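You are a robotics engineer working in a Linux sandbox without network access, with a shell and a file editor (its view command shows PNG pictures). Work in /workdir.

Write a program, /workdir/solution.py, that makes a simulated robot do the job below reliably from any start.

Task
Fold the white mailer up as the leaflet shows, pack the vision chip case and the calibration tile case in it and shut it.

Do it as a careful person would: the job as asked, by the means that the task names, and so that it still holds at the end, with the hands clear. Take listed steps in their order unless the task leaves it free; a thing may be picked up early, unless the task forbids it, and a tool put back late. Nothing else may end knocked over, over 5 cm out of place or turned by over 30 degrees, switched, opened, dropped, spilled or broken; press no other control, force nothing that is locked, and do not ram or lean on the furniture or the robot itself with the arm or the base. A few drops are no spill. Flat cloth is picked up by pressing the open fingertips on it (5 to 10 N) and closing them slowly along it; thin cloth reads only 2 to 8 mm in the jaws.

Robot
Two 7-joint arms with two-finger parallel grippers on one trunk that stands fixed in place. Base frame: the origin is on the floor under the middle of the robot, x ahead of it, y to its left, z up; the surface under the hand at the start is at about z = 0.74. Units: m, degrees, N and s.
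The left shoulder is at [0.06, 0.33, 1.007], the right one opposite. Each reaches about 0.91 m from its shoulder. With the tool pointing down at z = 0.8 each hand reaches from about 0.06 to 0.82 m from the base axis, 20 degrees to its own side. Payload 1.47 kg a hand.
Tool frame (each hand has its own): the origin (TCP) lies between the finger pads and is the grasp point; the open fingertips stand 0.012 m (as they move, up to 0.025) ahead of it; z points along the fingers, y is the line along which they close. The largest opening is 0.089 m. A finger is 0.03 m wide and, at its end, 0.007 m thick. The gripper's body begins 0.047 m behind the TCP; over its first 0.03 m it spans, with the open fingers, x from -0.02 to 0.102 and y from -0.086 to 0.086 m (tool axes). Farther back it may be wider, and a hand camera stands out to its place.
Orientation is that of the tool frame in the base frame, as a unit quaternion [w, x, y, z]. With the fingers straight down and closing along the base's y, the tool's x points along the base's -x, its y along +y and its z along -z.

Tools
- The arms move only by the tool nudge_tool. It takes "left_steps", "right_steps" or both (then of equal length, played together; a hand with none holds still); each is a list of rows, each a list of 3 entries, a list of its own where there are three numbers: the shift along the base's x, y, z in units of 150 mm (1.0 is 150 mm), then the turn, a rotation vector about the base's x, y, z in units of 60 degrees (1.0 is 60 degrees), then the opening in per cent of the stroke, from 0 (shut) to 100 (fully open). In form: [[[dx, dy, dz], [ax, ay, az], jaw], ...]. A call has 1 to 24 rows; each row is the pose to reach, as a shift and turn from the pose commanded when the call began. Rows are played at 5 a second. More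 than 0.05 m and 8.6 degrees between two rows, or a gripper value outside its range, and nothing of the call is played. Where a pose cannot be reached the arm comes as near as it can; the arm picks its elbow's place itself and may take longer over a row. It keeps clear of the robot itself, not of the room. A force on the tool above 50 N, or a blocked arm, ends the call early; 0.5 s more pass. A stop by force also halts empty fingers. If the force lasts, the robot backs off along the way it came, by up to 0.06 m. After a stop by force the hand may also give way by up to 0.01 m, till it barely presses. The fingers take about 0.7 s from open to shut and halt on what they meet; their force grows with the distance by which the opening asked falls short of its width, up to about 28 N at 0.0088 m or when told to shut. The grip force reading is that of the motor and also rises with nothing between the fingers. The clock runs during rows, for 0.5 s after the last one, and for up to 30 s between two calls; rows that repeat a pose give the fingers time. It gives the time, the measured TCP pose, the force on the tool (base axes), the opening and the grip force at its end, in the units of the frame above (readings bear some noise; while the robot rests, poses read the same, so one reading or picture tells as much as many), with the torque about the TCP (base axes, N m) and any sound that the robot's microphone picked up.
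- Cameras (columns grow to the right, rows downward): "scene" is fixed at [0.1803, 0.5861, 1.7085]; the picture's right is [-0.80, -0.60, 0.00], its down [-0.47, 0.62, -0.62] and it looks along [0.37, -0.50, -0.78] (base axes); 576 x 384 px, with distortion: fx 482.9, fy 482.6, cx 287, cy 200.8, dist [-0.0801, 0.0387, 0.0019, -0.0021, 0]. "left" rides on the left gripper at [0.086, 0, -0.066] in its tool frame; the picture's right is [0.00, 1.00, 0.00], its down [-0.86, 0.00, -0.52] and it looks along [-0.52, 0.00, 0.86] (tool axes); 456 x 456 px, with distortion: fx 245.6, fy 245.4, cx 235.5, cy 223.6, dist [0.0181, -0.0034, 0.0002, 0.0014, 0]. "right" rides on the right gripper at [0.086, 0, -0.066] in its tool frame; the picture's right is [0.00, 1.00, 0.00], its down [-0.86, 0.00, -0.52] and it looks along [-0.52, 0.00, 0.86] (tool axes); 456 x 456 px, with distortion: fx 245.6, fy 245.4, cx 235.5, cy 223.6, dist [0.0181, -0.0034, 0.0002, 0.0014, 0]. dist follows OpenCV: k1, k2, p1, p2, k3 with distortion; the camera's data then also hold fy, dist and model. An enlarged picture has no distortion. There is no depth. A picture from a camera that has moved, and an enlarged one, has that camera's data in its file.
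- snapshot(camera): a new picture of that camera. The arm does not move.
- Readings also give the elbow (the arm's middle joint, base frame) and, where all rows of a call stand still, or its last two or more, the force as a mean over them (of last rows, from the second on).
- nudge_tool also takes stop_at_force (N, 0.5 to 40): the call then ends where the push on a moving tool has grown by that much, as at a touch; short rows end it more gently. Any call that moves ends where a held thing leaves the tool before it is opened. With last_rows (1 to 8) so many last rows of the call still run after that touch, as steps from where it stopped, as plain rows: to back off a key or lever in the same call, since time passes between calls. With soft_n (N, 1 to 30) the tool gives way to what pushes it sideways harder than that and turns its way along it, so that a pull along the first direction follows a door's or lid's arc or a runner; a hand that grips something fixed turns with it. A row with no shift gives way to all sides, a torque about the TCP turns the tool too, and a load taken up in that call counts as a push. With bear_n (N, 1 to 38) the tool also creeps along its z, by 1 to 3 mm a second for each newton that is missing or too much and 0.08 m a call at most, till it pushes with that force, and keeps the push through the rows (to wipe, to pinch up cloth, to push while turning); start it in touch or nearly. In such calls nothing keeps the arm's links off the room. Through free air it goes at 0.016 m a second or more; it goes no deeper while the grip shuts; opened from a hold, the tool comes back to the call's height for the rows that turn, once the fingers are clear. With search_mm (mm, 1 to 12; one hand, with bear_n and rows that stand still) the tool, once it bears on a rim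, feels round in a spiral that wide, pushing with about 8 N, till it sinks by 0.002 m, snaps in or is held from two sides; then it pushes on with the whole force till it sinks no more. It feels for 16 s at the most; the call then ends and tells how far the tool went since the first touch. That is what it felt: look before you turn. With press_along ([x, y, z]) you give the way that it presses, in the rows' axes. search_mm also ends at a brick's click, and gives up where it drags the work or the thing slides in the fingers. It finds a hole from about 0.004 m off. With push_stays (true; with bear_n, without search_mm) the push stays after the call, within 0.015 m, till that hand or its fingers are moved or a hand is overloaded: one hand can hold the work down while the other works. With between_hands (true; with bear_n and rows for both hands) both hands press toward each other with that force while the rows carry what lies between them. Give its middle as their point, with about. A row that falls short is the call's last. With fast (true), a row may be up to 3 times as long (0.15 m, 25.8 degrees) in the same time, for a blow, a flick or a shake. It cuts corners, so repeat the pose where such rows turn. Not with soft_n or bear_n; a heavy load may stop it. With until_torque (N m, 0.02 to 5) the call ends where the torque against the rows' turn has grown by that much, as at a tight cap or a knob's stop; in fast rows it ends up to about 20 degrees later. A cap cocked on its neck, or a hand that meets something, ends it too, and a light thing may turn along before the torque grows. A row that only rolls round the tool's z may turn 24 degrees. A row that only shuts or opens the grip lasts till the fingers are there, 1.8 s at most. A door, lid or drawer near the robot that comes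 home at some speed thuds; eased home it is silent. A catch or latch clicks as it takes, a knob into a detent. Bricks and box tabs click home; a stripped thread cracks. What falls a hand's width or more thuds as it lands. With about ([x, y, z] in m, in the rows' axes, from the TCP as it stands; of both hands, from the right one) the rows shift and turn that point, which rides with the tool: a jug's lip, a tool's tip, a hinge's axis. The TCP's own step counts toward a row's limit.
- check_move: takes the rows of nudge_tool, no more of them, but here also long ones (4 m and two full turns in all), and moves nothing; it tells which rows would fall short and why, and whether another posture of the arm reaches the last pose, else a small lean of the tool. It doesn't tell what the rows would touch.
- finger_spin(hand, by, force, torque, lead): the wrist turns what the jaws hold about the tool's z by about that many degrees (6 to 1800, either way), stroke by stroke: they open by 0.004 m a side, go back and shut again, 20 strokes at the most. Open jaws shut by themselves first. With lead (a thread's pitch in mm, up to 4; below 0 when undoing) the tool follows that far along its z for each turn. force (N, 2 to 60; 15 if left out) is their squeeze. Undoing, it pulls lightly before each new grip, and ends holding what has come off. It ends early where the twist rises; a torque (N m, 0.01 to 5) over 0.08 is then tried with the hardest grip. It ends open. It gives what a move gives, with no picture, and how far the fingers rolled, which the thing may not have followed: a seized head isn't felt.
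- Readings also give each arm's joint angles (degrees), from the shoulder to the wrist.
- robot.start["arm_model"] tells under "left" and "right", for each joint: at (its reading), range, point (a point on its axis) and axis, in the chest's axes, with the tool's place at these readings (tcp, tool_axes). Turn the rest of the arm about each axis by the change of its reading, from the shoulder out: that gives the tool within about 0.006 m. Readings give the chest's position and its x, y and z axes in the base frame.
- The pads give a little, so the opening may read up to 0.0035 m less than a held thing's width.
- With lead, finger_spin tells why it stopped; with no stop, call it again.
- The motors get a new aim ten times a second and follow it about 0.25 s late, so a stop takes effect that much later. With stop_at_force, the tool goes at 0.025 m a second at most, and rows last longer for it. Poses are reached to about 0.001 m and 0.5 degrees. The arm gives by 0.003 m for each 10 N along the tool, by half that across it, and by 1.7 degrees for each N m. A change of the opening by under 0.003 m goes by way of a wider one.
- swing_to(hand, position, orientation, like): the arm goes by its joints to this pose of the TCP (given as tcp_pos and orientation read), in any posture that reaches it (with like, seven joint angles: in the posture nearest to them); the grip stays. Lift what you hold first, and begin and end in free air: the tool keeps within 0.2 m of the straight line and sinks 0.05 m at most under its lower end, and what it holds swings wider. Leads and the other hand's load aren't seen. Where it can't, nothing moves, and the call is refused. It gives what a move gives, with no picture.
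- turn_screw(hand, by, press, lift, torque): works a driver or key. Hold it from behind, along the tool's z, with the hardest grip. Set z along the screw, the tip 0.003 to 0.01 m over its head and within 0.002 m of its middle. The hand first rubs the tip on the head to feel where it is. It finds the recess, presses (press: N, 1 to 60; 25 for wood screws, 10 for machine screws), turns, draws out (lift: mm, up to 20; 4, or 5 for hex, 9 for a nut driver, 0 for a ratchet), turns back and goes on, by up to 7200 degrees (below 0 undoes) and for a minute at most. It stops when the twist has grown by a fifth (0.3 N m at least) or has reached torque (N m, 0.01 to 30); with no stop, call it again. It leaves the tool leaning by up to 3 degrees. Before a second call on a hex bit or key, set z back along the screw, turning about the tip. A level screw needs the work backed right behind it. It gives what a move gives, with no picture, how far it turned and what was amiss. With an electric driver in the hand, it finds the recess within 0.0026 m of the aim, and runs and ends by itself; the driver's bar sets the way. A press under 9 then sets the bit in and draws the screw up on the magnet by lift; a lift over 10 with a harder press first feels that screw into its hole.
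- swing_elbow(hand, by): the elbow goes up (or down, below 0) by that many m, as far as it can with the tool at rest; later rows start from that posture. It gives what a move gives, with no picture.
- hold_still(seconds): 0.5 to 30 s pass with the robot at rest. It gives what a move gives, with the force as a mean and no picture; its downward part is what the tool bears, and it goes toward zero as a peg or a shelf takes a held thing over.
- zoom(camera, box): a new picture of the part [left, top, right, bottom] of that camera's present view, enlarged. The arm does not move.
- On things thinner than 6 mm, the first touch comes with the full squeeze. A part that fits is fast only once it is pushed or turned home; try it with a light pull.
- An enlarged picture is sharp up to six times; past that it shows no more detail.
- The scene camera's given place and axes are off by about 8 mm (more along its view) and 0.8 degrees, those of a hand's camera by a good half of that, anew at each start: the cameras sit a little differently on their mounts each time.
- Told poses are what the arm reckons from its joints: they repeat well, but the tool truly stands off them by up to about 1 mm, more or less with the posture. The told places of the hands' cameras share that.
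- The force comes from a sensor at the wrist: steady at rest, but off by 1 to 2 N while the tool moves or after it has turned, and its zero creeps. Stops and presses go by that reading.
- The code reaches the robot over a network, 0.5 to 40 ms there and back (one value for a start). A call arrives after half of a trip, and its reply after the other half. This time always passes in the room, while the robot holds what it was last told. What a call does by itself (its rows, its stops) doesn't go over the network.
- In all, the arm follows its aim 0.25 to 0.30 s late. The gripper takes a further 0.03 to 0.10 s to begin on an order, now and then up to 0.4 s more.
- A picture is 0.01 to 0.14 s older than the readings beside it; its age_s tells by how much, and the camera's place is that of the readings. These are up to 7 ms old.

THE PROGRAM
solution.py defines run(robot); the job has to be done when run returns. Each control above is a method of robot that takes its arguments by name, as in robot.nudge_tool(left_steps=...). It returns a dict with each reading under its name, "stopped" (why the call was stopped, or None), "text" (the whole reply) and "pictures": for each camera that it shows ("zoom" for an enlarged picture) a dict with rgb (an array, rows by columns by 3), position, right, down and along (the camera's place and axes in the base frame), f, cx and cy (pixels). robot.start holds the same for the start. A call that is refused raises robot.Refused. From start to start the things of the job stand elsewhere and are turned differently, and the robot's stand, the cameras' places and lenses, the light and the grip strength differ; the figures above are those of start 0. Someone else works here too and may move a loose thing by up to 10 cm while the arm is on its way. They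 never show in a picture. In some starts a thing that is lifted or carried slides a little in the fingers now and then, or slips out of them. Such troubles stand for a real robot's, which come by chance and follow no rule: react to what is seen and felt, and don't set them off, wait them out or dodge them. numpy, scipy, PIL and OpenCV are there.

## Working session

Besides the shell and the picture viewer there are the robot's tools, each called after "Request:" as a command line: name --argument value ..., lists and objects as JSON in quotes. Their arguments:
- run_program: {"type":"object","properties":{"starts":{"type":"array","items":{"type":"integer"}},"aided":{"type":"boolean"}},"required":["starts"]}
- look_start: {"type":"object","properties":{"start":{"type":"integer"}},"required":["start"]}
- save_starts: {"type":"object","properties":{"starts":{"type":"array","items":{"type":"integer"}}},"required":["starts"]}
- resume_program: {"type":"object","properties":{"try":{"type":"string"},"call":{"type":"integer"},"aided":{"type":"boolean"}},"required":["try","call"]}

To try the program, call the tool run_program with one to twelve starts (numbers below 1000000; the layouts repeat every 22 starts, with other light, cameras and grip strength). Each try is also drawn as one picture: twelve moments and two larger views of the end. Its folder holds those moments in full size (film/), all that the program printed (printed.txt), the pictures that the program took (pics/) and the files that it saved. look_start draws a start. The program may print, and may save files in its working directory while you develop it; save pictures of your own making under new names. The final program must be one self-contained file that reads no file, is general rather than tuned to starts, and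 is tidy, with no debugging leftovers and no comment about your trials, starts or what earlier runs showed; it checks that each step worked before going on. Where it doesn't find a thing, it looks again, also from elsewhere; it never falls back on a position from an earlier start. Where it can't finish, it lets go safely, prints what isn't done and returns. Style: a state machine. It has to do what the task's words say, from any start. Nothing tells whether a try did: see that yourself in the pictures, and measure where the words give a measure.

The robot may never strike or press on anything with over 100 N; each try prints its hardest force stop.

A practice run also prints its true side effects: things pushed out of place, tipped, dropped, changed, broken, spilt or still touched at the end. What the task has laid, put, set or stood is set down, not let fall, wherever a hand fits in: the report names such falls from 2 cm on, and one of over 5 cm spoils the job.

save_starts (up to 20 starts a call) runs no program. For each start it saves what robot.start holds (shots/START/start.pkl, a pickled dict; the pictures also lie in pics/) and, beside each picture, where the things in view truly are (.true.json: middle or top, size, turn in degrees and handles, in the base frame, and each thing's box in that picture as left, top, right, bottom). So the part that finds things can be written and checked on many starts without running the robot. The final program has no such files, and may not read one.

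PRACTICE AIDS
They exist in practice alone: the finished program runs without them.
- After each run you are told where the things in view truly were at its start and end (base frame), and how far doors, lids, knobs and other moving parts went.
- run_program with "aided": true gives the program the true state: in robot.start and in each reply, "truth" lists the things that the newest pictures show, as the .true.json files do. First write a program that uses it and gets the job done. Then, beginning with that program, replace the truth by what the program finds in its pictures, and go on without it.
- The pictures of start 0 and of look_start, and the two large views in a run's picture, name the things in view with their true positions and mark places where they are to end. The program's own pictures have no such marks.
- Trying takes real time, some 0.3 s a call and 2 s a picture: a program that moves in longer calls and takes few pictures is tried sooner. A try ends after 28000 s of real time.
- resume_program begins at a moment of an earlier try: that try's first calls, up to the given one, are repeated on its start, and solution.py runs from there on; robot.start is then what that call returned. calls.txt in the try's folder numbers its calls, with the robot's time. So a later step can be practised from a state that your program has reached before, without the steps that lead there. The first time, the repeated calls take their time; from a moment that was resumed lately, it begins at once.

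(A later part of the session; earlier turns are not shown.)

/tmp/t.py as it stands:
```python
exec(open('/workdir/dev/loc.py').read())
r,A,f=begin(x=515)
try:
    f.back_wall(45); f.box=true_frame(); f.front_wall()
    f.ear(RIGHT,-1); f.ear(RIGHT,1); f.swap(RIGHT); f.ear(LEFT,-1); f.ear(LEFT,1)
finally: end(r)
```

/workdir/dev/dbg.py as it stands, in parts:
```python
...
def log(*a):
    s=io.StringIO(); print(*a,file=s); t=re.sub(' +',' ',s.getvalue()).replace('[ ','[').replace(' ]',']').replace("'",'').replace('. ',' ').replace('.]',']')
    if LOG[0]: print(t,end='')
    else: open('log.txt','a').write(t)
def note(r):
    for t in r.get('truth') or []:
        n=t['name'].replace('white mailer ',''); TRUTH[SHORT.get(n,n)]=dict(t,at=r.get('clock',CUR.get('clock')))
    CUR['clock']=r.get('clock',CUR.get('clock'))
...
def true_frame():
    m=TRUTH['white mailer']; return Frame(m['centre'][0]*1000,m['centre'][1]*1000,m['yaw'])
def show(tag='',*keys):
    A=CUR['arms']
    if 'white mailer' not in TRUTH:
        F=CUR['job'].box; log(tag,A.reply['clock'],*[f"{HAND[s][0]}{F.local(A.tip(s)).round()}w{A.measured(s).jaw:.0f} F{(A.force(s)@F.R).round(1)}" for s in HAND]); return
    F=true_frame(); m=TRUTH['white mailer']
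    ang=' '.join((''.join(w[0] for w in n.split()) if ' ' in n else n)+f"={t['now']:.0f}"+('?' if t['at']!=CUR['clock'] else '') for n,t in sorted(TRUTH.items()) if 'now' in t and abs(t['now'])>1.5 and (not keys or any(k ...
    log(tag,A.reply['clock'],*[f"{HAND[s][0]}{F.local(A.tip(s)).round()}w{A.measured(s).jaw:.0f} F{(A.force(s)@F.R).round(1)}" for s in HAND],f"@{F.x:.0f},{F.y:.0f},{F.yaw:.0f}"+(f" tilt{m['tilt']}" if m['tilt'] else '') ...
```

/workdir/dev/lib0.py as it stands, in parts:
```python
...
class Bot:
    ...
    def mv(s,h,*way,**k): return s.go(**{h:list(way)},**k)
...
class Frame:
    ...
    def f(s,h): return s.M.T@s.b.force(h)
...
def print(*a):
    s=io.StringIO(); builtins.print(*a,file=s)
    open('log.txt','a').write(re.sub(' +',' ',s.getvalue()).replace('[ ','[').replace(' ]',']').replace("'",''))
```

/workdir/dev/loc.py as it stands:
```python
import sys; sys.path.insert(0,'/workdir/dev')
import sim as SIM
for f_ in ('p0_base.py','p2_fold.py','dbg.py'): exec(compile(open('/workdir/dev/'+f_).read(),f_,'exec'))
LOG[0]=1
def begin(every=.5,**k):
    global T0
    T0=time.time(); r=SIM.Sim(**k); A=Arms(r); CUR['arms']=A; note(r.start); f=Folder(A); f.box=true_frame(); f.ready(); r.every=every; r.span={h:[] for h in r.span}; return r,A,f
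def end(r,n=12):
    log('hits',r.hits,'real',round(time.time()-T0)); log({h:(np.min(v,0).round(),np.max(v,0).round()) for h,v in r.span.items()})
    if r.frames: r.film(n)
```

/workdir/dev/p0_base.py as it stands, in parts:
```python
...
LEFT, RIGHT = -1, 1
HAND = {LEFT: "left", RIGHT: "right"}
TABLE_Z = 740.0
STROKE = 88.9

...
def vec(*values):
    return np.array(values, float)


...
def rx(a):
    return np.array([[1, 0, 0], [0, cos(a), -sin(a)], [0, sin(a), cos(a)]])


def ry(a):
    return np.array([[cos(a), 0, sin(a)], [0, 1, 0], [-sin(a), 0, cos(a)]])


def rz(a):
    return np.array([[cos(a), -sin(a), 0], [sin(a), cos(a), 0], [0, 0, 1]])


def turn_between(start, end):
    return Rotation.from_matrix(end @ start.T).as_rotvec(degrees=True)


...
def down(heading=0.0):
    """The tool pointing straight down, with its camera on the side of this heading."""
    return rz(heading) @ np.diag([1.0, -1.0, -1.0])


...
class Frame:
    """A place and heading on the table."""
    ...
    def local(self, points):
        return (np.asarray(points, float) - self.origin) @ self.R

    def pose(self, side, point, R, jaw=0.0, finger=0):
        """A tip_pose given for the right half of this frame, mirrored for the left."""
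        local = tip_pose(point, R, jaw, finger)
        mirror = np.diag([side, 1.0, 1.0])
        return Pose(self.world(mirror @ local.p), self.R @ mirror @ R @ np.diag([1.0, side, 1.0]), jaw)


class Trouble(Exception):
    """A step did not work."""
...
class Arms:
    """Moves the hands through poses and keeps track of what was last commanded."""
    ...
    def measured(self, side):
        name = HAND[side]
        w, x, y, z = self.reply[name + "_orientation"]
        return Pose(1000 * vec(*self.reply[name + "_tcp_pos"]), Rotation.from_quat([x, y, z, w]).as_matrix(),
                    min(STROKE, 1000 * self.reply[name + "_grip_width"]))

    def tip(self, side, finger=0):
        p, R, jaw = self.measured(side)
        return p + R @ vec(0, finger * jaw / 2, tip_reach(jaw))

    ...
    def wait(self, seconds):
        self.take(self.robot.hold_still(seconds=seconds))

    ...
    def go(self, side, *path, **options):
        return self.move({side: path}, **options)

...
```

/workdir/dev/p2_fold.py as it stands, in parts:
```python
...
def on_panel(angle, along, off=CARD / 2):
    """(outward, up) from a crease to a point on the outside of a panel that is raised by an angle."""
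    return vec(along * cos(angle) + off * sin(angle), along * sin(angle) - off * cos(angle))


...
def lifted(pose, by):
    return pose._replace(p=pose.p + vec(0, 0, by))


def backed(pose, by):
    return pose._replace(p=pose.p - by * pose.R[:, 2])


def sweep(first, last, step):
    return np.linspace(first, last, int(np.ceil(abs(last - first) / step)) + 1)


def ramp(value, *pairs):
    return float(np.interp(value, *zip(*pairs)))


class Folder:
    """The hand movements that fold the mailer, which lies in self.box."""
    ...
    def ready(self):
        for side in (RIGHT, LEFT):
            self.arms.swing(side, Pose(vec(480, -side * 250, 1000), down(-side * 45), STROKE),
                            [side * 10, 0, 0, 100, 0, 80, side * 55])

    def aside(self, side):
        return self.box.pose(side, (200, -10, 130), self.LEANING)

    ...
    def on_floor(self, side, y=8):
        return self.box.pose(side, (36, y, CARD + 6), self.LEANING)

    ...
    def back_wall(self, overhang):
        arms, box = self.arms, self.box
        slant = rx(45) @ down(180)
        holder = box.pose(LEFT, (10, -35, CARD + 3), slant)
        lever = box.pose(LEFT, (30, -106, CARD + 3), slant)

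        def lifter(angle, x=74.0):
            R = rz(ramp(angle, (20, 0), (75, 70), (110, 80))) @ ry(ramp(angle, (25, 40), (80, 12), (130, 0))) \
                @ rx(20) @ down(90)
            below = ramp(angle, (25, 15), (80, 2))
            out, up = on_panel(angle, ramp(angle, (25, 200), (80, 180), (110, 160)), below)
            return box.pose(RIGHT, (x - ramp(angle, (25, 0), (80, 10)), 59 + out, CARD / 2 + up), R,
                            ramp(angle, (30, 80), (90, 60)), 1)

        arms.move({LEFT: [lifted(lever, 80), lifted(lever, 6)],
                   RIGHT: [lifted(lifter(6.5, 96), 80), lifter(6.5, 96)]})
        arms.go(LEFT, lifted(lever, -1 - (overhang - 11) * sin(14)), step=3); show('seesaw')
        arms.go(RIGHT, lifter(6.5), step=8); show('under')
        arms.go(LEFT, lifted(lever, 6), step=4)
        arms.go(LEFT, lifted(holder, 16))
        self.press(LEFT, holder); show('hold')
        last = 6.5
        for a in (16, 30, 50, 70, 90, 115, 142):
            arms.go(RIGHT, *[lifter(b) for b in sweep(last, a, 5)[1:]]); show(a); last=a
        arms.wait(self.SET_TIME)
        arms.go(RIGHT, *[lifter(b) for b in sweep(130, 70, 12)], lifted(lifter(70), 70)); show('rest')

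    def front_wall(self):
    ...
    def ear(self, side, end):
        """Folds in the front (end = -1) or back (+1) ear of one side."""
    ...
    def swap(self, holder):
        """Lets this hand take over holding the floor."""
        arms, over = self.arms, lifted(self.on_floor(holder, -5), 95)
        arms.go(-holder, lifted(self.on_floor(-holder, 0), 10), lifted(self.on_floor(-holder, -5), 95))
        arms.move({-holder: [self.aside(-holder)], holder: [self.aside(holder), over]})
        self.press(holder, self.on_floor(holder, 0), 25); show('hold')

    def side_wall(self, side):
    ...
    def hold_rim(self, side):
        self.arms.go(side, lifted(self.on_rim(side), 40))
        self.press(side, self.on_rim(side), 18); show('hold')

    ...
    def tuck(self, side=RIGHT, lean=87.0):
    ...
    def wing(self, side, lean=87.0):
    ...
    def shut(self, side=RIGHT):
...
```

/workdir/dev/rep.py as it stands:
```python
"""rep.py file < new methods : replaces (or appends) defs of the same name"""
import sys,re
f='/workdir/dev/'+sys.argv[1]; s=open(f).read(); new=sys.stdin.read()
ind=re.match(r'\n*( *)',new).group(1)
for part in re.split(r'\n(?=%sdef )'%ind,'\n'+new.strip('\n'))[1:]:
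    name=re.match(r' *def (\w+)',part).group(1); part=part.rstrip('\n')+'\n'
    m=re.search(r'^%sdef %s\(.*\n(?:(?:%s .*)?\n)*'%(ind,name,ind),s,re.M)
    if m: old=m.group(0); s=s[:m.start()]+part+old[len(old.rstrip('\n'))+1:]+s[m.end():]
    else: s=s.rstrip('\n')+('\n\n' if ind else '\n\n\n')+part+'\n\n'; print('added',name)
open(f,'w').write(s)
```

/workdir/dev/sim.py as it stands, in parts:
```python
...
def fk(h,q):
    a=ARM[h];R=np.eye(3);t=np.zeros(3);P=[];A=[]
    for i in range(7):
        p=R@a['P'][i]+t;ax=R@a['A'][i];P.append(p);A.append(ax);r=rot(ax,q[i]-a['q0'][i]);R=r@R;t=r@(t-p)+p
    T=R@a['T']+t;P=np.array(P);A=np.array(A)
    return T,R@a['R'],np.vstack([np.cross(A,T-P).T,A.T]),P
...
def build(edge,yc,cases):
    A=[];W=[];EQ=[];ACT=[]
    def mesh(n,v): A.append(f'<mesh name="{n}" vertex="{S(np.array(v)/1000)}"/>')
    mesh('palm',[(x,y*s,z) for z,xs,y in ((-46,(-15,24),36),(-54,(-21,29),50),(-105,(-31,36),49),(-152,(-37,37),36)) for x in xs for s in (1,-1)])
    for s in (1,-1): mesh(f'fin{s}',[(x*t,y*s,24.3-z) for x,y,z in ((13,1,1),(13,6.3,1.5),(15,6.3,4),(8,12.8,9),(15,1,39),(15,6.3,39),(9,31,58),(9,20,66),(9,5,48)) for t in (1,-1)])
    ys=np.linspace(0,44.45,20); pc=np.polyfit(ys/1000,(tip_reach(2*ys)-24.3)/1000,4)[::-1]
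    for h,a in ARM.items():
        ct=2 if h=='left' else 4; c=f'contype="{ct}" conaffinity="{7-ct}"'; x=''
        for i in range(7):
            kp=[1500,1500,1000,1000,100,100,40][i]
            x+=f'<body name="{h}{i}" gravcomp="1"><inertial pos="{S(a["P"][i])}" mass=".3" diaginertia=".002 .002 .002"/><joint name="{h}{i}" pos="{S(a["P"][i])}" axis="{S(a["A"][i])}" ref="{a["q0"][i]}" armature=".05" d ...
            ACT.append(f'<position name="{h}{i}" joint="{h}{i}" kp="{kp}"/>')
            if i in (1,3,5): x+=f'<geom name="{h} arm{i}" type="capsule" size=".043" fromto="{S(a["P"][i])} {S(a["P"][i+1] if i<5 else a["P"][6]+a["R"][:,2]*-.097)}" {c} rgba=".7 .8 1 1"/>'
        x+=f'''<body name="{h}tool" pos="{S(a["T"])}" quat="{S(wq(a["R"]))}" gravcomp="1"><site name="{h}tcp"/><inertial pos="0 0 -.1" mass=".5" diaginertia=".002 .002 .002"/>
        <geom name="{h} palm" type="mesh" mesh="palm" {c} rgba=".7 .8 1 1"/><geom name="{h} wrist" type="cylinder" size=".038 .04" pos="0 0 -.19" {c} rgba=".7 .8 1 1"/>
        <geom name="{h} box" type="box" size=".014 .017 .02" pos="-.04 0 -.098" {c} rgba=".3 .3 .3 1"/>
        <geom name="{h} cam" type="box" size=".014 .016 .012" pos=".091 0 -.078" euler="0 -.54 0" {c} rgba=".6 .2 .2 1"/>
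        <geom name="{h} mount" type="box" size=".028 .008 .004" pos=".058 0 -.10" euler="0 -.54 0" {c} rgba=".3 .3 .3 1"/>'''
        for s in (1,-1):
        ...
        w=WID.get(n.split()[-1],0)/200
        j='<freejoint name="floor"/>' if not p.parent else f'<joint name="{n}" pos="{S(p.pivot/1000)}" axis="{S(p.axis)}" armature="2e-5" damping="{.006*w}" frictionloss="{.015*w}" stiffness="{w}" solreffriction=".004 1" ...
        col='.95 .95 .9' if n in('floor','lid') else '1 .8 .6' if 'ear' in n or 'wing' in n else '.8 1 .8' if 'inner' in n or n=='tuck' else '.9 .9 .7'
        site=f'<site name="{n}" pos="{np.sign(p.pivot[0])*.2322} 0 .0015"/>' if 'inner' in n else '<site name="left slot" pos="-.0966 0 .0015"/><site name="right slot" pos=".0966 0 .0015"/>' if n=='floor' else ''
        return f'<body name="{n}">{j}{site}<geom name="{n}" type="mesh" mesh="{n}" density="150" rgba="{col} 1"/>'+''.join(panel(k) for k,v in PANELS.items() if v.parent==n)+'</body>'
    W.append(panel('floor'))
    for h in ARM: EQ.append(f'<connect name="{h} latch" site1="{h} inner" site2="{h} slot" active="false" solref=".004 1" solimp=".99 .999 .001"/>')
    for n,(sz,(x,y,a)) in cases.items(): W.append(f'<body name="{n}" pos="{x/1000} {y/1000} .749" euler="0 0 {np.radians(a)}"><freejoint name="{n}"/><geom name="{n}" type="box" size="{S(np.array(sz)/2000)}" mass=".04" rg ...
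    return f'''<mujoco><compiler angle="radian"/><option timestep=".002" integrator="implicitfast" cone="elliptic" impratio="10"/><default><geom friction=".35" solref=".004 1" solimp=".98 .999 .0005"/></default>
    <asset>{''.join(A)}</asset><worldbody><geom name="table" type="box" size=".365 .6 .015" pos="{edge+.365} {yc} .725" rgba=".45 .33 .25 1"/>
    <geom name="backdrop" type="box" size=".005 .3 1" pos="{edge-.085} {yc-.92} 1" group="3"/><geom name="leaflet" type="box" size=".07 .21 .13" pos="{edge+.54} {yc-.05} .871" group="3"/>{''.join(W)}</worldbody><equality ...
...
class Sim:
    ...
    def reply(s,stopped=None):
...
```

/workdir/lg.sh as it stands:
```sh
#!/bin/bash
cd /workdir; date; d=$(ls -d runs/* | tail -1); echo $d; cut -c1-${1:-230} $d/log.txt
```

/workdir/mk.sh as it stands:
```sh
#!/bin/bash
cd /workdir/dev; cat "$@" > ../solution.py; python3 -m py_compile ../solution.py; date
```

```bash
cd /workdir; cat > dev/e8.py <<'E'
def run(robot):
    A=Arms(robot); CUR['arms']=A; note(robot.start); f=Folder(A); f.ready(); f.box=true_frame(); D=[]
    def rec(s):
        m=A.measured(s); D.append((s,tuple(A.aim[s]),tuple(m),A.force(s),A.reply[HAND[s]+'_ft_torque'],A.reply[HAND[s]+'_joint angles'])); pickle.dump(D,open('stiff.pkl','wb'))
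    for s,pt,R,via in ((LEFT,(10,-35,6),rx(45)@down(180),down(120)),(RIGHT,(36,0,9),f.LEANING,down(20))):
        p=f.box.pose(s,pt,R); A.go(s,f.box.pose(s,(100,-30,120),via),lifted(p,40),lifted(p,4)); rec(s); F0=A.force(s); d=0
        while (A.force(s)-F0)[2]<24 and d<30:
            d+=3; A.go(s,lifted(p,-d)); rec(s); show(d)
        for o in ((-3,0,0),(-3,3,0),(-3,-3,0)):
            A.go(s,lifted(p._replace(p=p.p+o),-d)); rec(s); show(o)
        A.go(s,lifted(p,40),f.box.pose(s,(200,-30,150),via))
    for force,step,dx,dy in ((6,3,-25,0),(6,10,0,-40),(6,30,0,60),(15,10,0,-40),(2.5,10,-25,0)):
        f.box=true_frame(); p=f.box.pose(RIGHT,(0,40,3),down(45)); A.go(RIGHT,lifted(p,30),lifted(p,4)); F0=A.force(RIGHT)
        p=lifted(p,-force/2.2); A.go(RIGHT,p); show(('drag',F0)); A.go(RIGHT,p._replace(p=p.p+(dx,dy,0)),step=step); show((force,step,dx,dy)); A.go(RIGHT,lifted(A.aim[RIGHT],20))
    A.go(RIGHT,f.aside(RIGHT))
    globals()['show']=lambda *a:None; f.press=lambda s,p,force=0:A.go(s,p); A.wait=lambda t:None
    f.box=Frame(395,0,-90); f.box.origin[2]+=35; J={s:[] for s in HAND}; mv=A.move
    def move(*a,**k):
        mv(*a,**k)
        for s in HAND:
            J[s].append(A.reply[HAND[s]+'_joint angles']); e=np.linalg.norm(A.measured(s).p-A.aim[s].p)
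            if e>3: log('off',s,round(e),J[s][-1]); A.aim[s]=A.measured(s)._replace(jaw=A.aim[s].jaw)
    A.move=move
    for c in ('back_wall(45)','front_wall()','ear(1,-1)','ear(1,1)','swap(1)','swap(-1)','side_wall(1)','hold_rim(-1)','tuck()','wing(1)','shut()'):
        try: eval('f.'+c)
        except Exception as e: log('EXC',e)
        log(c,A.reply['clock'],*[(np.min(v,0).round(),np.max(v,0).round()) for v in J.values() if v]); J={s:[] for s in HAND}
E
./mk.sh p0_base.py p2_fold.py dbg.py e8.py
```

```text
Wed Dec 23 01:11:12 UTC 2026
```

Request:
run_program --starts '[8]' --aided true

```text
start 8: the program ran to its end; ended at 210 s after 118 calls; force stops 0; side effects: none; picture: runs/013_start8/film.png
truly, at the start (base frame, m): white mailer middle [0.57, 0.041, 0.741], turned -92.0 degrees; vision chip case middle [0.654, 0.415, 0.749], turned 53.0 degrees; white mailer inside top [0.574, 0.041, 0.743], turned -92.0 degrees; calibration tile case middle [0.701, -0.238, 0.749], turned 135.0 degrees; white mailer left front ear middle [0.487, 0.17, 0.741], turned to -0.0 degrees (shut 90.0, open 0.0); white mailer left inner wall middle [0.578, 0.242, 0.741], turned to 0.0 degrees (shut 90.0, open 0.0); white mailer left wall top middle [0.576, 0.209, 0.741], turned to 0.0 degrees (shut 90.0, open 0.0); white mailer left outer wall middle [0.575, 0.175, 0.741], turned to -0.0 degrees (shut 90.0, open 0.0); white mailer right front ear middle [0.478, -0.082, 0.741], turned to -0.0 degrees (shut 90.0, open 0.0); white mailer right inner wall middle [0.563, -0.16, 0.741], turned to 0.0 degrees (shut 90.0, open 0.0); white mailer right wall top middle [0.565, -0.127, 0.741], turned to 0.0 degrees (shut 90.0, open 0.0); white mailer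 right outer wall middle [0.566, -0.093, 0.741], turned to -0.0 degrees (shut 90.0, open 0.0); white mailer front wall middle [0.481, 0.044, 0.741], turned to -0.0 degrees (shut 90.0, open 0.0); white mailer left back ear middle [0.663, 0.164, 0.741], turned to 0.0 degrees (shut 90.0, open 0.0); white mailer right back ear middle [0.654, -0.088, 0.741], turned to 0.0 degrees (shut 90.0, open 0.0); white mailer back wall middle [0.66, 0.038, 0.741], turned to -0.0 degrees (shut 90.0, open 0.0)
truly, at the end (base frame, m): white mailer middle [0.556, 0.017, 0.741], turned -92.0 degrees; vision chip case middle [0.654, 0.415, 0.749], turned 53.0 degrees; white mailer inside top [0.56, 0.017, 0.743], turned -92.0 degrees; calibration tile case middle [0.701, -0.238, 0.749], turned 135.0 degrees; white mailer left front ear middle [0.472, 0.146, 0.742], turned to 0.0 degrees (shut 90.0, open 0.0); white mailer front wall middle [0.467, 0.02, 0.742], turned to 0.1 degrees (shut 90.0, open 0.0); white mailer left outer wall middle [0.56, 0.151, 0.742], turned to 0.0 degrees (shut 90.0, open 0.0); white mailer left wall top middle [0.561, 0.185, 0.742], turned to 0.0 degrees (shut 90.0, open 0.0); white mailer left inner wall middle [0.562, 0.218, 0.742], turned to 0.0 degrees (shut 90.0, open 0.0); white mailer right front ear middle [0.464, -0.106, 0.742], turned to 0.0 degrees (shut 90.0, open 0.0); white mailer right outer wall middle [0.552, -0.117, 0.742], turned to 0.0 degrees (shut 90.0, open 0.0); white mailer left back ear middle [0.648, 0.141, 0.742], turned to 0.0 degrees (shut 90.0, open 0.0); white mailer right wall top middle [0.551, -0.151, 0.742], turned to 0.0 degrees (shut 90.0, open 0.0); white mailer back wall middle [0.645, 0.014, 0.741], turned to 0.0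 degrees (shut 90.0, open 0.0); white mailer right inner wall middle [0.55, -0.184, 0.742], turned to 0.0 degrees (shut 90.0, open 0.0); white mailer right back ear middle [0.64, -0.112, 0.742], turned to 0.2 degrees (shut 90.0, open 0.0)
truly, parts that move: white mailer left front ear turns from 90 (shut) to 0 (open) degrees: -0 at the start, -0 to -0 on the way, 0 at the end; white mailer left inner wall turns from 90 (shut) to 0 (open) degrees: 0 at the start, 0 to 0 on the way, 0 at the end; white mailer left wall top turns from 90 (shut) to 0 (open) degrees: 0 at the start, 0 to 0 on the way, 0 at the end; white mailer left outer wall turns from 90 (shut) to 0 (open) degrees: -0 at the start, -0 to 0.1 on the way, 0 at the end; white mailer right front ear turns from 90 (shut) to 0 (open) degrees: -0 at the start, -0 to -0 on the way, 0 at the end; white mailer right inner wall turns from 90 (shut) to 0 (open) degrees: 0 at the start, 0 to 0 on the way, 0 at the end; white mailer right wall top turns from 90 (shut) to 0 (open) degrees: 0 at the start, 0 to 0 on the way, 0 at the end; white mailer right outer wall turns from 90 (shut) to 0 (open) degrees: -0 at the start, -0 to 0.1 on the way, 0 at the end
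```

```bash
cd /workdir; ./lg.sh 330 | sed 's/array//g'
```

```text
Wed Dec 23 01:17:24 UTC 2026
runs/013_start8
3 14.4 l[-10 -36 6]w0 F[-1.5 -1.2 8.7] r[294 -81 248]w89 F[1.9 -0.9 0] @571,41,-92 
6 15.2 l[-10 -36 6]w0 F[-2.5 -3.2 14.2] r[294 -81 248]w89 F[2 -1 0.1] @571,41,-92 
9 15.9 l[-10 -36 6]w0 F[-3.4 -5.4 20.5] r[294 -81 248]w89 F[2 -1.1 -0.1] @571,41,-92 
12 16.7 l[-10 -36 6]w0 F[-4.1 -7.5 26.8] r[294 -81 248]w89 F[1.9 -0.8 0.1] @571,41,-92 
(-3, 0, 0) 17.5 l[-10 -37 6]w0 F[-3.8 -1.3 24.7] r[294 -82 248]w89 F[1.9 -0.9 0] @572,41,-92 
(-3, 3, 0) 18.2 l[-10 -37 6]w0 F[-0.3 0.1 23.2] r[294 -82 248]w89 F[1.8 -0.9 0] @572,41,-92 
(-3, -3, 0) 19.0 l[-10 -37 6]w0 F[-6 -1.7 25.1] r[294 -82 248]w89 F[2 -0.9 0.1] @572,41,-92 
3 25.7 l[-200 -32 151]w0 F[-0.1 1.5 2.4] r[36 -0 9]w0 F[2 -1.7 5] @571,41,-92 
6 26.5 l[-200 -32 151]w0 F[-0.2 1.6 2.4] r[36 -0 9]w0 F[3.1 -3.7 9.7] @571,41,-92 
9 27.3 l[-200 -33 151]w0 F[-0.1 1.5 2.3] r[35 0 9]w0 F[3.8 -4.4 14.6] @572,41,-92 
12 28.0 l[-200 -33 151]w0 F[-0.2 1.6 2.3] r[35 0 9]w0 F[5.2 -6.7 19.1] @572,41,-92 
15 28.8 l[-200 -33 151]w0 F[-0.3 1.7 2.3] r[35 1 9]w0 F[6.5 -8.8 24.3] @572,41,-92 
(-3, 0, 0) 29.6 l[-200 -33 151]w0 F[-0.3 1.6 2.3] r[35 0 9]w0 F[4.9 -4.4 22.3] @572,41,-92 
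(-3, 3, 0) 30.3 l[-200 -33 151]w0 F[-0.2 1.5 2.4] r[35 1 9]w0 F[8.7 -5.5 23.3] @572,41,-92 
(-3, -3, 0) 31.1 l[-200 -33 151]w0 F[-0.1 1.6 2.3] r[35 0 9]w0 F[-0.4 -0.9 19.8] @572,41,-92 
(drag, ([-0.8, -1.9, 0.1])) 36.3 l[-201 -31 150]w0 F[-0.2 1.6 2.4] r[-0 40 3]w0 F[2.9 -2 4.2] @571,40,-92 
(6, 3, -25, 0) 38.6 l[-200 -21 150]w0 F[-0.3 1.7 2.4] r[2 27 3]w0 F[2.4 1.5 5.4] @561,41,-92 
(drag, ([-1.2, -1.7, -0.1])) 41.4 l[-200 -20 150]w0 F[-0.3 1.6 2.4] r[-0 40 3]w0 F[2.8 -2.1 4.1] @560,41,-92 
(6, 10, 0, -40) 42.8 l[-215 -23 150]w0 F[-0.2 1.7 2.4] r[24 40 3]w0 F[-0.3 -0.8 4.8] @562,26,-92 
(drag, ([-0.9, -1.8, -0.1])) 46.2 l[-215 -23 150]w0 F[-0.2 1.7 2.3] r[0 41 3]w0 F[2.4 -1.3 2.6] @562,26,-92 
(6, 30, 0, 60) 47.2 l[-202 -23 151]w0 F[-0 1.4 2.2] r[-46 38 3]w0 F[5.5 -2.1 9.9] @563,39,-92 
(drag, ([-0.7, -1.9, 0.8])) 50.6 l[-201 -23 151]w0 F[0.1 1.7 2.4] r[0 42 3]w0 F[3.3 -2.8 9.5] @563,40,-92 
(15, 10, 0, -40) 52.0 l[-223 -26 151]w0 F[-0.2 1.5 2.4] r[14 40 3]w0 F[-0.4 -3.9 15.4] @565,18,-92 
(drag, ([-1 , -1.7, -0.2])) 56.2 l[-224 -25 150]w0 F[0 1.5 2.3] r[-0 41 3]w0 F[2.3 -1.4 2.6] @564,17,-92 
(2.5, 10, -25, 0) 57.4 l[-224 -17 150]w0 F[-0.1 1.5 2.3] r[1 24 3]w0 F[2.1 0.2 2] @556,17,-92 
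back_wall(45) 85.0 (([-35., -51., 103., 154., 20., -0., -27]), ([-12., -48., 110., 162., 26., 10., -18])) (([-26., -38., 42., 106., 25., 6., -78]), ([-5., 41., 48., 156., 56., 69., -19]))
front_wall() 109.5 (([-73., -29., 99., 138., 74., 48., 64]), ([-68., -26., 105., 138., 78., 49., 68])) (([21., -25., -14., 150., -83., 22., -10]), ([54., -3., 14., 164., 24., 52., 84]))
ear(1,-1) 116.3 (([-73., -29., 105., 138., 78., 48., 64]), ([-73., -29., 105., 138., 78., 48., 64])) (([40., -22., -33., 137., 41., 32., 40]), ([46., 8., -24., 169., 59., 58., 57]))
ear(1,1) 123.3 (([-73., -29., 105., 138., 78., 48., 64]), ([-73., -29., 105., 138., 78., 48., 64])) (([39., -14., -31., 133., 53., 13., 50]), ([53., 13., -16., 154., 112., 51., 69]))
swap(1) 130.0 (([-44., -34., 45., 140., 52., 57., 61]), ([-42., -28., 71., 147., 64., 71., 78])) (([41., -14., -30., 143., 34., 25., 69]), ([42., 6., -6., 154., 55., 36., 98]))
swap(-1) 136.1 (([-72., -34., 45., 140., 52., 44., 61]), ([-42., -24., 106., 147., 76., 71., 78])) (([29., -26., -21., 143., 20., 36., 87]), ([41., -9., -6., 151., 34., 51., 98]))
side_wall(1) 166.5 (([-72., -24., 105., 140., 76., 44., 66]), ([-71., -24., 105., 140., 76., 44., 66])) (([-33., -28., -29., 146., -34., 5., -16]), ([45., -1., 72., 169., 35., 55., 78]))
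hold_rim(-1) 168.8 (([-42., -32., 57., 147., 61., 53., 66]), ([-38., -25., 65., 149., 64., 61., 70])) (([4., -24., 2., 150., 32., 55., 78]), ([4., -24., 3., 150., 32., 55., 78]))
tuck() 181.1 (([-42., -26., 65., 149., 64., 53., 66]), ([-42., -26., 65., 149., 64., 53., 66])) (([-2., -4., -20., 135., 75., 79., -79]), ([12., 8., -8., 150., 102., 92., 45]))
wing(1) 191.4 (([-42., -26., 65., 149., 64., 53., 66]), ([-42., -25., 65., 149., 64., 53., 66])) (([3., -24., -14., 125., 30., 55., 46]), ([14., 14., -1., 150., 75., 77., 79]))
shut() 210.0 (([-42., -25., 65., 149., 64., 53., 66]), ([-42., -25., 65., 149., 64., 53., 66])) (([1., -10., 24., 98., -33., 29., 128]), ([19., 16., 46., 147., 8., 80., 171]))
```

```bash
cd /workdir; cat > /tmp/d.py <<'E'
import sys; sys.path.insert(0,'/workdir/dev')
from sim import *
from scipy.optimize import nnls
np.set_printoptions(precision=2,suppress=True,linewidth=200)
D=pickle.load(open('runs/013_start8/stiff.pkl','rb')); A=[];b=[]
for s in (-1,1):
    d=[x for x in D if x[0]==s]
    E=[np.r_[(x[2][0]-x[1][0]),np.radians(turn_between(x[1][1],x[2][1]))*300] for x in d]
    for x,e in list(zip(d,E))[2:]:
        J=fk(HAND[s],np.radians(x[5]))[2]; w=np.r_[x[3]-d[1][3],np.array(x[4])-d[1][4]]
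        A.append((J*(J.T@w))*np.array([1000]*3+[300]*3)[:,None]); b.append(e-E[1]); print(w,e-E[1])
A=np.vstack(A);b=np.concatenate(b); c,r=nnls(A,b); print(1/(c+1e-6),r/np.sqrt(len(b)))
E
python3 /tmp/d.py
```

```text
[-2.    1.1   5.5   0.04  0.02  0.  ] [ 0.1  -0.1   2.9  -0.18 -0.94  0.39]
[-4.2   2.1  11.8   0.06  0.05 -0.02] [ 0.2  -0.1   5.8  -0.96 -0.93  0.07]
[-6.3   2.9  18.1   0.08  0.08  0.01] [ 0.4  -0.2   8.7  -1.7  -2.09  0.69]
[-0.1   2.3  16.    0.06 -0.04  0.  ] [ 3.3  -0.2   8.7  -1.33 -3.6   0.85]
[ 1.2  -1.2  14.5  -0.03 -0.08  0.04] [ 3.3  -3.1   8.7  -2.91 -4.35  0.21]
[-0.4   4.6  16.4   0.1  -0.05 -0.01] [ 3.3   2.7   8.7  -1.11 -3.83  1.41]
[-2.   -1.1   4.7  -0.04  0.06 -0.02] [ 0.    0.    2.8  -0.42 -0.41 -0.09]
[-2.7  -1.7   9.6  -0.06  0.09  0.  ] [ 1.2   0.8   5.6   0.38 -2.08 -0.46]
[-5.1  -3.1  14.1  -0.11  0.14 -0.02] [ 1.3   0.9   8.5  -0.03 -1.66 -0.37]
[-7.2  -4.3  19.3  -0.18  0.18 -0.03] [ 1.7   1.1  11.4   0.38 -2.08 -0.46]
[-2.8  -2.8  17.3  -0.12  0.07  0.  ] [ 4.6   0.9  11.5   2.2  -2.94 -0.65]
[-4.   -6.6  18.3  -0.24  0.1   0.  ] [ 4.7  -1.9  11.4   0.37 -2.72 -1.47]
[ 0.9   2.3  14.8   0.   -0.03 -0.02] [ 4.5   3.8  11.5   4.34 -4.5   0.32]
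[    884.25     506.76     577.67 1000000.   1000000.       292.5       13.04] 1.1827403215177226
```

```bash
cd /workdir; sed -i 's/kp=\[1500,1500,1000,1000,100,100,40\]/kp=[700,600,600,500,400,400,35]/; s/<geom friction=".35"/<geom friction=".45"/' dev/sim.py; python3 dev/rep.py p2_fold.py <<'E'
    def press(self, side, pose, force=32.0):
        """Lowers a hand from just above something until it presses straight down on it with this force."""
        arms = self.arms
        arms.go(side, lifted(pose, 4))
        free, felt, aim = arms.force(side), np.zeros(3), pose.p
        for _ in range(7):
            aim = aim - (vec(0, 0, min(force, felt[2] + 18)) - felt) / STIFFNESS
            arms.go(side, pose._replace(p=aim), step=8)
            felt = arms.force(side) - free
            if felt[2] > 0.85 * force and np.hypot(*felt[:2]) < 0.12 * force:
                return
            if felt[2] < 2 and pose.p[2] - aim[2] > 12:
                break
        raise Trouble("the holding hand got no hold")
E
sed -i 's/^STROKE = 88.9/STROKE = 88.9\nSTIFFNESS = 2.0  # of an arm, in N per mm/' dev/p0_base.py
python3 - <<'E'
s=open('/workdir/dev/dbg.py').read()
s=s.replace(""".replace('.]',']')""",""".replace('.]',']').replace('w-1 ',' ').replace('w0 ',' ').replace('F[0 0 0]','').replace('array','')""")
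open('/workdir/dev/dbg.py','w').write(s)
E
python3 /tmp/t.py 2>&1 | cut -c1-620
```

```text
seesaw 12.1 l[-30 -104 -2] F[-0.5 -0.5 2.1] r[65 261 35]w80  @514,-0,-90 tilt10 front=-3
under 13.2 l[-30 -104 -2] F[-0.4 -0.5 2.1] r[44 260 35]w80  @514,-0,-90 tilt10 front=-4
 ! 19.1 [force over 50 N]
hits {} real 3
{left: (([32., 15., 6., 130., -109., 33., 49]), ([40., 26., 20., 143., -103., 40., 60])), right: (([3., 56., 16., 75., 46., 25., -21]), ([6., 57., 18., 77., 47., 25., -20]))}
Traceback (most recent call last):
  File "/tmp/t.py", line 4, in <module>
    f.back_wall(45); f.box=true_frame(); f.front_wall()
    ~~~~~~~~~~~^^^^
  File "p2_fold.py", line 88, in back_wall
  File "p2_fold.py", line 54, in press
  File "p0_base.py", line 140, in go
  File "p0_base.py", line 161, in move
Trouble: a move was stopped: force over 50 N
```

```bash
cd /workdir; python3 dev/rep.py p2_fold.py <<'E'
    def press(self, side, pose, force=30.0):
        """Lowers a hand from just above something until it presses straight down on it with this force."""
        arms = self.arms
        arms.go(side, lifted(pose, 4))
        free, felt, aim, stiffness = arms.force(side), np.zeros(3), pose.p, 2.0
        for _ in range(8):
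            shift = (felt - vec(0, 0, min(force, 2 * felt[2] + 9))) / stiffness
            aim, before = aim + shift, felt
            arms.go(side, pose._replace(p=aim), step=8)
            felt = arms.force(side) - free
            stiffness = max(stiffness, np.linalg.norm(felt - before) / (np.linalg.norm(shift) + 0.5))
            if felt[2] > 0.85 * force and np.hypot(*felt[:2]) < 0.2 * force:
                return
            if felt[2] < 2 and pose.p[2] - aim[2] > 12:
                break
        raise Trouble("the holding hand got no hold")
E
sed -i '/^STIFFNESS/d' dev/p0_base.py; python3 /tmp/t.py 2>&1 | cut -c1-620
```

```text
seesaw 12.1 l[-30 -104 -2] F[-0.5 -0.5 2.1] r[65 261 35]w80  @514,-0,-90 tilt10 front=-3
under 13.2 l[-30 -104 -2] F[-0.4 -0.5 2.1] r[44 260 35]w80  @514,-0,-90 tilt10 front=-4
 ! 19.3 [force over 50 N]
hits {} real 2
{left: (([32., 15., 6., 130., -109., 33., 49]), ([40., 26., 20., 143., -103., 40., 60])), right: (([3., 56., 16., 75., 46., 25., -21]), ([6., 57., 18., 77., 47., 25., -20]))}
Traceback (most recent call last):
  File "/tmp/t.py", line 4, in <module>
    f.back_wall(45); f.box=true_frame(); f.front_wall()
    ~~~~~~~~~~~^^^^
  File "p2_fold.py", line 90, in back_wall
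  File "p2_fold.py", line 55, in press
  File "p0_base.py", line 139, in go
  File "p0_base.py", line 160, in move
Trouble: a move was stopped: force over 50 N
```

```bash
cd /workdir; cat > /tmp/d.py <<'E'
exec(open('/workdir/dev/loc.py').read())
r,A,f=begin(x=515)
fo=r.forces; T=[]
def g():
    F=fo(); T.append((round(r.d.time,2),round(F['left'][2]))); return F
r.forces=g
try: f.back_wall(45)
except Exception as e: print([t[1] for t in T[-110:]])
E
python3 /tmp/d.py
```

```text
seesaw 12.1 l[-30 -104 -2] F[-0.5 -0.5 2.1] r[65 261 35]w80  @514,-0,-90 tilt10 front=-3
under 13.2 l[-30 -104 -2] F[-0.4 -0.5 2.1] r[44 260 35]w80  @514,-0,-90 tilt10 front=-4
 ! 19.3 [force over 50 N]
[21, 22, 23, 24, 25, 26, 27, 29, 29, 31, 36, 33, 33, 37, 33, 33, 36, 32, 32, 36, 32, 32, 35, 31, 31, 34, 31, 31, 34, 30, 30, 33, 30, 30, 32, 30, 30, 30, 30, 29, 23, 20, 17, 15, 15, 14, 0, 19, 21, 15, 14, 15, 14, 11, 14, 14, 15, 14, 14, 15, 15, 15, 15, 15, 15, 15, 15, 15, 15, 15, 15, 15, 15, 16, 16, 16, 19, 22, 25, 28, 31, 32, 37, 49, 37, 38, 40, 37, 37, 44, 36, 37, 46, 35, 36, 44, 34, 36, 17, 33, 35, 35, 33, 35, 35, 33, 35, 34, 32, 32]
```

```bash
cd /workdir; sed -i 's/armature=".05" damping="{kp\*.06}"/armature="{kp*.001}" damping="{kp*.07}"/; s/<geom friction=".45" solref=".004 1" solimp=".98 .999 .0005"/<geom friction=".45" solref=".005 1" solimp=".99 .99 .0005"/' dev/sim.py; python3 /tmp/t.py 2>&1 | cut -c1-620
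```

```text
seesaw 12.1 l[-30 -104 -2] F[-0.6 -0.5 2.1] r[65 261 35]w80  @514,-0,-90 tilt10 front=-3
under 13.2 l[-30 -104 -2] F[-0.5 -0.5 2.1] r[43 260 35]w80  @514,-0,-90 tilt10 front=-4
hold 20.7 l[-8 -33 6] F[-3.5 -4.8 29.1] r[51 257 35]w80 F[0.8 0.8 -0.4] @517,-0,-89 back=3 lid=3
16 21.6 l[-8 -33 6] F[-2.5 -3.2 27.7] r[52 252 66]w80 F[1.2 -0 -1.2] @517,-0,-88 back=10 lid=7
30 22.7 l[-8 -33 6] F[-1.4 -1.6 26] r[51 227 112]w80 F[0.9 0.7 -1.1] @518,-0,-88 back=24 lid=9
50 24.0 l[-8 -33 6] F[-0.9 -1 25.5] r[51 165 159]w74 F[0.7 1.8 0.2] @518,0,-88 back=46 lid=8
70 25.3 l[-8 -33 6] F[-0.8 -0.5 25] r[57 94 183]w67 F[1.3 1.3 0.5] @518,0,-88 back=68 lid=7
90 26.6 l[-8 -33 6] F[-0.7 -0.5 24.9] r[57 29 181]w60 F[-0.1 1.1 1.1] @518,0,-88 back=88 lid=7
115 28.1 l[-8 -33 6] F[-0.7 -0.7 25] r[58 -39 151]w60 F[0.2 0.5 1.3] @518,0,-88 back=113 lid=7
142 29.8 l[-8 -33 6]w-2 F[-1 -2.9 24.1] r[56 -90 112]w62 F[5.1 2.7 13.3] @517,-0,-88 back=134 lid=8 tuck=-4
rest 38.1 l[-7 -32 6] F[-0.8 -3.8 27.1] r[52 96 252]w67  @516,-1,-89 back=81
hold 51.9 l[-32 16 10] F[-1.9 -3.7 29.4] r[66 -116 41]w34  @517,-0,-90 back=77
edge 53.6 l[-32 16 10] F[-1.7 -3.4 29.4] r[66 -100 -1]w34  @517,-0,-90 back=77
60 55.5 l[-32 16 10] F[0.4 -0 25.8] r[65 -75 49]w34 F[-0.5 -2.5 -2.3] @518,-1,-89 back=76 front=55
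146 57.8 l[-32 16 10] F[0.9 0.7 23.6] r[65 -8 38]w34 F[2.3 -7.3 6.4] @519,-0,-89 back=76 front=142 lfe=-6 rfe=-6
rest 65.7 l[-32 14 10] F[-1.5 -1.8 28.2] r[64 -69 94]w34  @521,-0,-88 back=76 front=86
ear90 75.6 l[-31 12 9] F[-3.7 -2.9 30.1] r[117 -47 30] F[8.7 -7 9.2] @526,2,-85 back=76 front=135 lfe=-2
ear 77.1 l[-30 11 9] F[-5.1 -2.4 28.4] r[70 -56 32] F[0.3 -2.3 0.3] @528,4,-83 back=76 front=126
rest 81.8 l[-29 11 9] F[-3.8 -1.1 29.1] r[161 -56 78]  @528,4,-83 back=76 front=86
ear90 85.2 l[-29 11 9] F[-2.9 -0.8 27.9] r[118 1 31]  @528,4,-83 back=74 front=84
ear 86.7 l[-29 11 10] F[-2.7 -0.6 27.6] r[78 15 31]  @528,4,-83 back=74 front=84
rest 91.4 l[-29 11 10] F[-2.6 -0.7 28.2] r[167 -5 78]  @528,4,-83 back=74 front=82
hold 102.1 l[-194 1 130]  r[40 -11 9] F[1 -2.7 24.1] @526,7,-83 back=75 front=81
ear90 105.5 l[-110 -25 31] F[-1.5 -0.9 0.6] r[40 -11 9] F[0.7 -1.8 23.1] @526,6,-83 back=75 front=85 lfe=96
ear 107.0 l[-70 -38 31] F[-1.1 0.5 0.9] r[40 -11 9] F[1 -2.3 23.8] @526,6,-83 back=75 front=76 lfe=154
rest 111.7 l[-158 -17 78]  r[40 -11 9] F[0.9 -2 23.2] @526,6,-83 back=75 front=75 lfe=91
ear90 115.1 l[-118 54 37] F[-15.3 11 6.1] r[39 -9 10] F[6.2 -13.2 33.8] @522,4,-80 tilt1 back=106 front=77 lbe=23 lfe=90 lo=-5 lt=4 lw=4 lid=-9
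 ! 116.2 [force over 50 N]
hits {(left palm, tuck): (29.2, 3.9), (left palm, lid): (29.2, 4.7), (right link1, front): (103.9, 2.0), (left box, left wing): (112.8, 34.8), (right palm, lid): (113.9, 3.7), (left palm, left wing): (115.4, 47.0)} real 17
{left: (([9., 3., -8., 107., -109., 18., 43]), ([41., 33., 20., 144., 95., 60., 88])), right: (([-101., -49., -1., 75., -49., -19., -74]), ([23., 57., 136., 155., 96., 74., 89]))}
Traceback (most recent call last):
  File "/tmp/t.py", line 5, in <module>
    f.ear(RIGHT,-1); f.ear(RIGHT,1); f.swap(RIGHT); f.ear(LEFT,-1); f.ear(LEFT,1)
                                                                    ~~~~~^^^^^^^^
  File "p2_fold.py", line 129, in ear
  File "p0_base.py", line 139, in go
  File "p0_base.py", line 160, in move
Trouble: a move was stopped: force over 50 N
```

```bash
cd /workdir; python3 dev/rep.py p2_fold.py <<'E'
    def ear(self, side, end):
        """Folds in the front (end = -1) or back (+1) ear of one side."""
        arms, box = self.arms, self.box

        def pusher(angle, gap=0.0):
            out, inward = on_panel(angle, ramp(angle, (0, 44), (90, 38)), ramp(angle, (0, 14), (90, 13)) + gap)
            R = rz(-end * ramp(angle, (30, 0), (140, 35))) @ ry(40) @ down()
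            return box.pose(side, (100 + out, end * (62 - inward), 23), R)

        arms.go(side, backed(pusher(0, 14), 70), pusher(0, 14))
        arms.go(side, *[pusher(a) for a in sweep(0, 45, 15)]); show('ear45')
        arms.go(side, *[pusher(a) for a in sweep(60, 90, 15)]); show('ear90')
        arms.go(side, *[pusher(a) for a in sweep(105, 155, 15)]); show('ear')
        arms.wait(3.0)
        arms.go(side, *[pusher(a) for a in sweep(135, 75, 20)], backed(pusher(70), 70)); show('rest')

    def hold_floor(self, holder, y=0.0):
        """Lets this hand take over holding the floor."""
        arms = self.arms
        for side in HAND:
            x, _, z = self.box.local(arms.tip(side))
            if abs(x) < 90 and z < 30:
                arms.go(side, lifted(arms.measured(side), 12)._replace(jaw=0.0))
                if side == holder:
                    break
                arms.go(side, lifted(self.on_floor(side, -5), 95))
        else:
            arms.move({-holder: [self.aside(-holder)], holder: [self.aside(holder), lifted(self.on_floor(holder, -5), 95)]})
        self.press(holder, self.on_floor(holder, y), 24); show('hold')
E
python3 - <<'E'
import re
s=open('/workdir/dev/p2_fold.py').read()
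s=re.sub(r'    def swap\(.*?\n\n','',s,flags=re.S).replace('115, 142)','115, 138)')
open('/workdir/dev/p2_fold.py','w').write(s)
E
cat > dev/e9.py <<'E'
STEPS=['back_wall(45)','front_wall()','hold_floor(-1)','ear(1,-1)','ear(1,1)','hold_floor(1)','ear(-1,-1)','ear(-1,1)','side_wall(-1)','hold_floor(-1)','side_wall(1)']
def steps(f,S):
    for c in S: f.box=true_frame(); log('==',c); eval('f.'+c)
E
cat > /tmp/t.py <<'E'
exec(open('/workdir/dev/loc.py').read()); exec(open('/workdir/dev/e9.py').read())
r,A,f=begin(x=515)
try: steps(f,STEPS)
finally: end(r)
E
python3 /tmp/t.py 2>&1 | cut -c1-620 | tail -n +19
```

```text
added hold_floor
    try: steps(f,STEPS)
         ~~~~~^^^^^^^^^
  File "<string>", line 3, in steps
  File "<string>", line 1, in <module>
  File "p2_fold.py", line 110, in front_wall
  File "p2_fold.py", line 55, in press
  File "p0_base.py", line 139, in go
  File "p0_base.py", line 160, in move
Trouble: a move was stopped: force over 50 N
```

```bash
cd /workdir; python3 /tmp/t.py 2>&1 | cut -c1-620 | head -16 | tail -7
```

```text
115 28.1 l[-8 -33 6] F[-0.7 -0.7 25] r[58 -39 151]w60 F[0.2 0.5 1.3] @518,0,-88 back=113 lid=7
138 29.6 l[-8 -33 6] F[-1 -1.8 25.2] r[57 -89 113]w60 F[2.3 0.4 4.8] @517,-0,-88 back=134 lid=8 tuck=-3
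rest 37.9 l[-7 -32 6] F[-0.6 -1.9 25.4] r[53 96 252]w67  @516,-1,-89 back=80
== front_wall()
 ! 51.0 [force over 50 N]
hits {(left palm, tuck): (29.1, 2.7)} real 8
{left: (([23., 8., -2., 118., -109., 28., 49]), ([41., 30., 20., 143., 49., 43., 80])), right: (([-51., -36., 1., 75., -47., -8., -73]), ([22., 57., 95., 156., 48., 74., 11]))}
```

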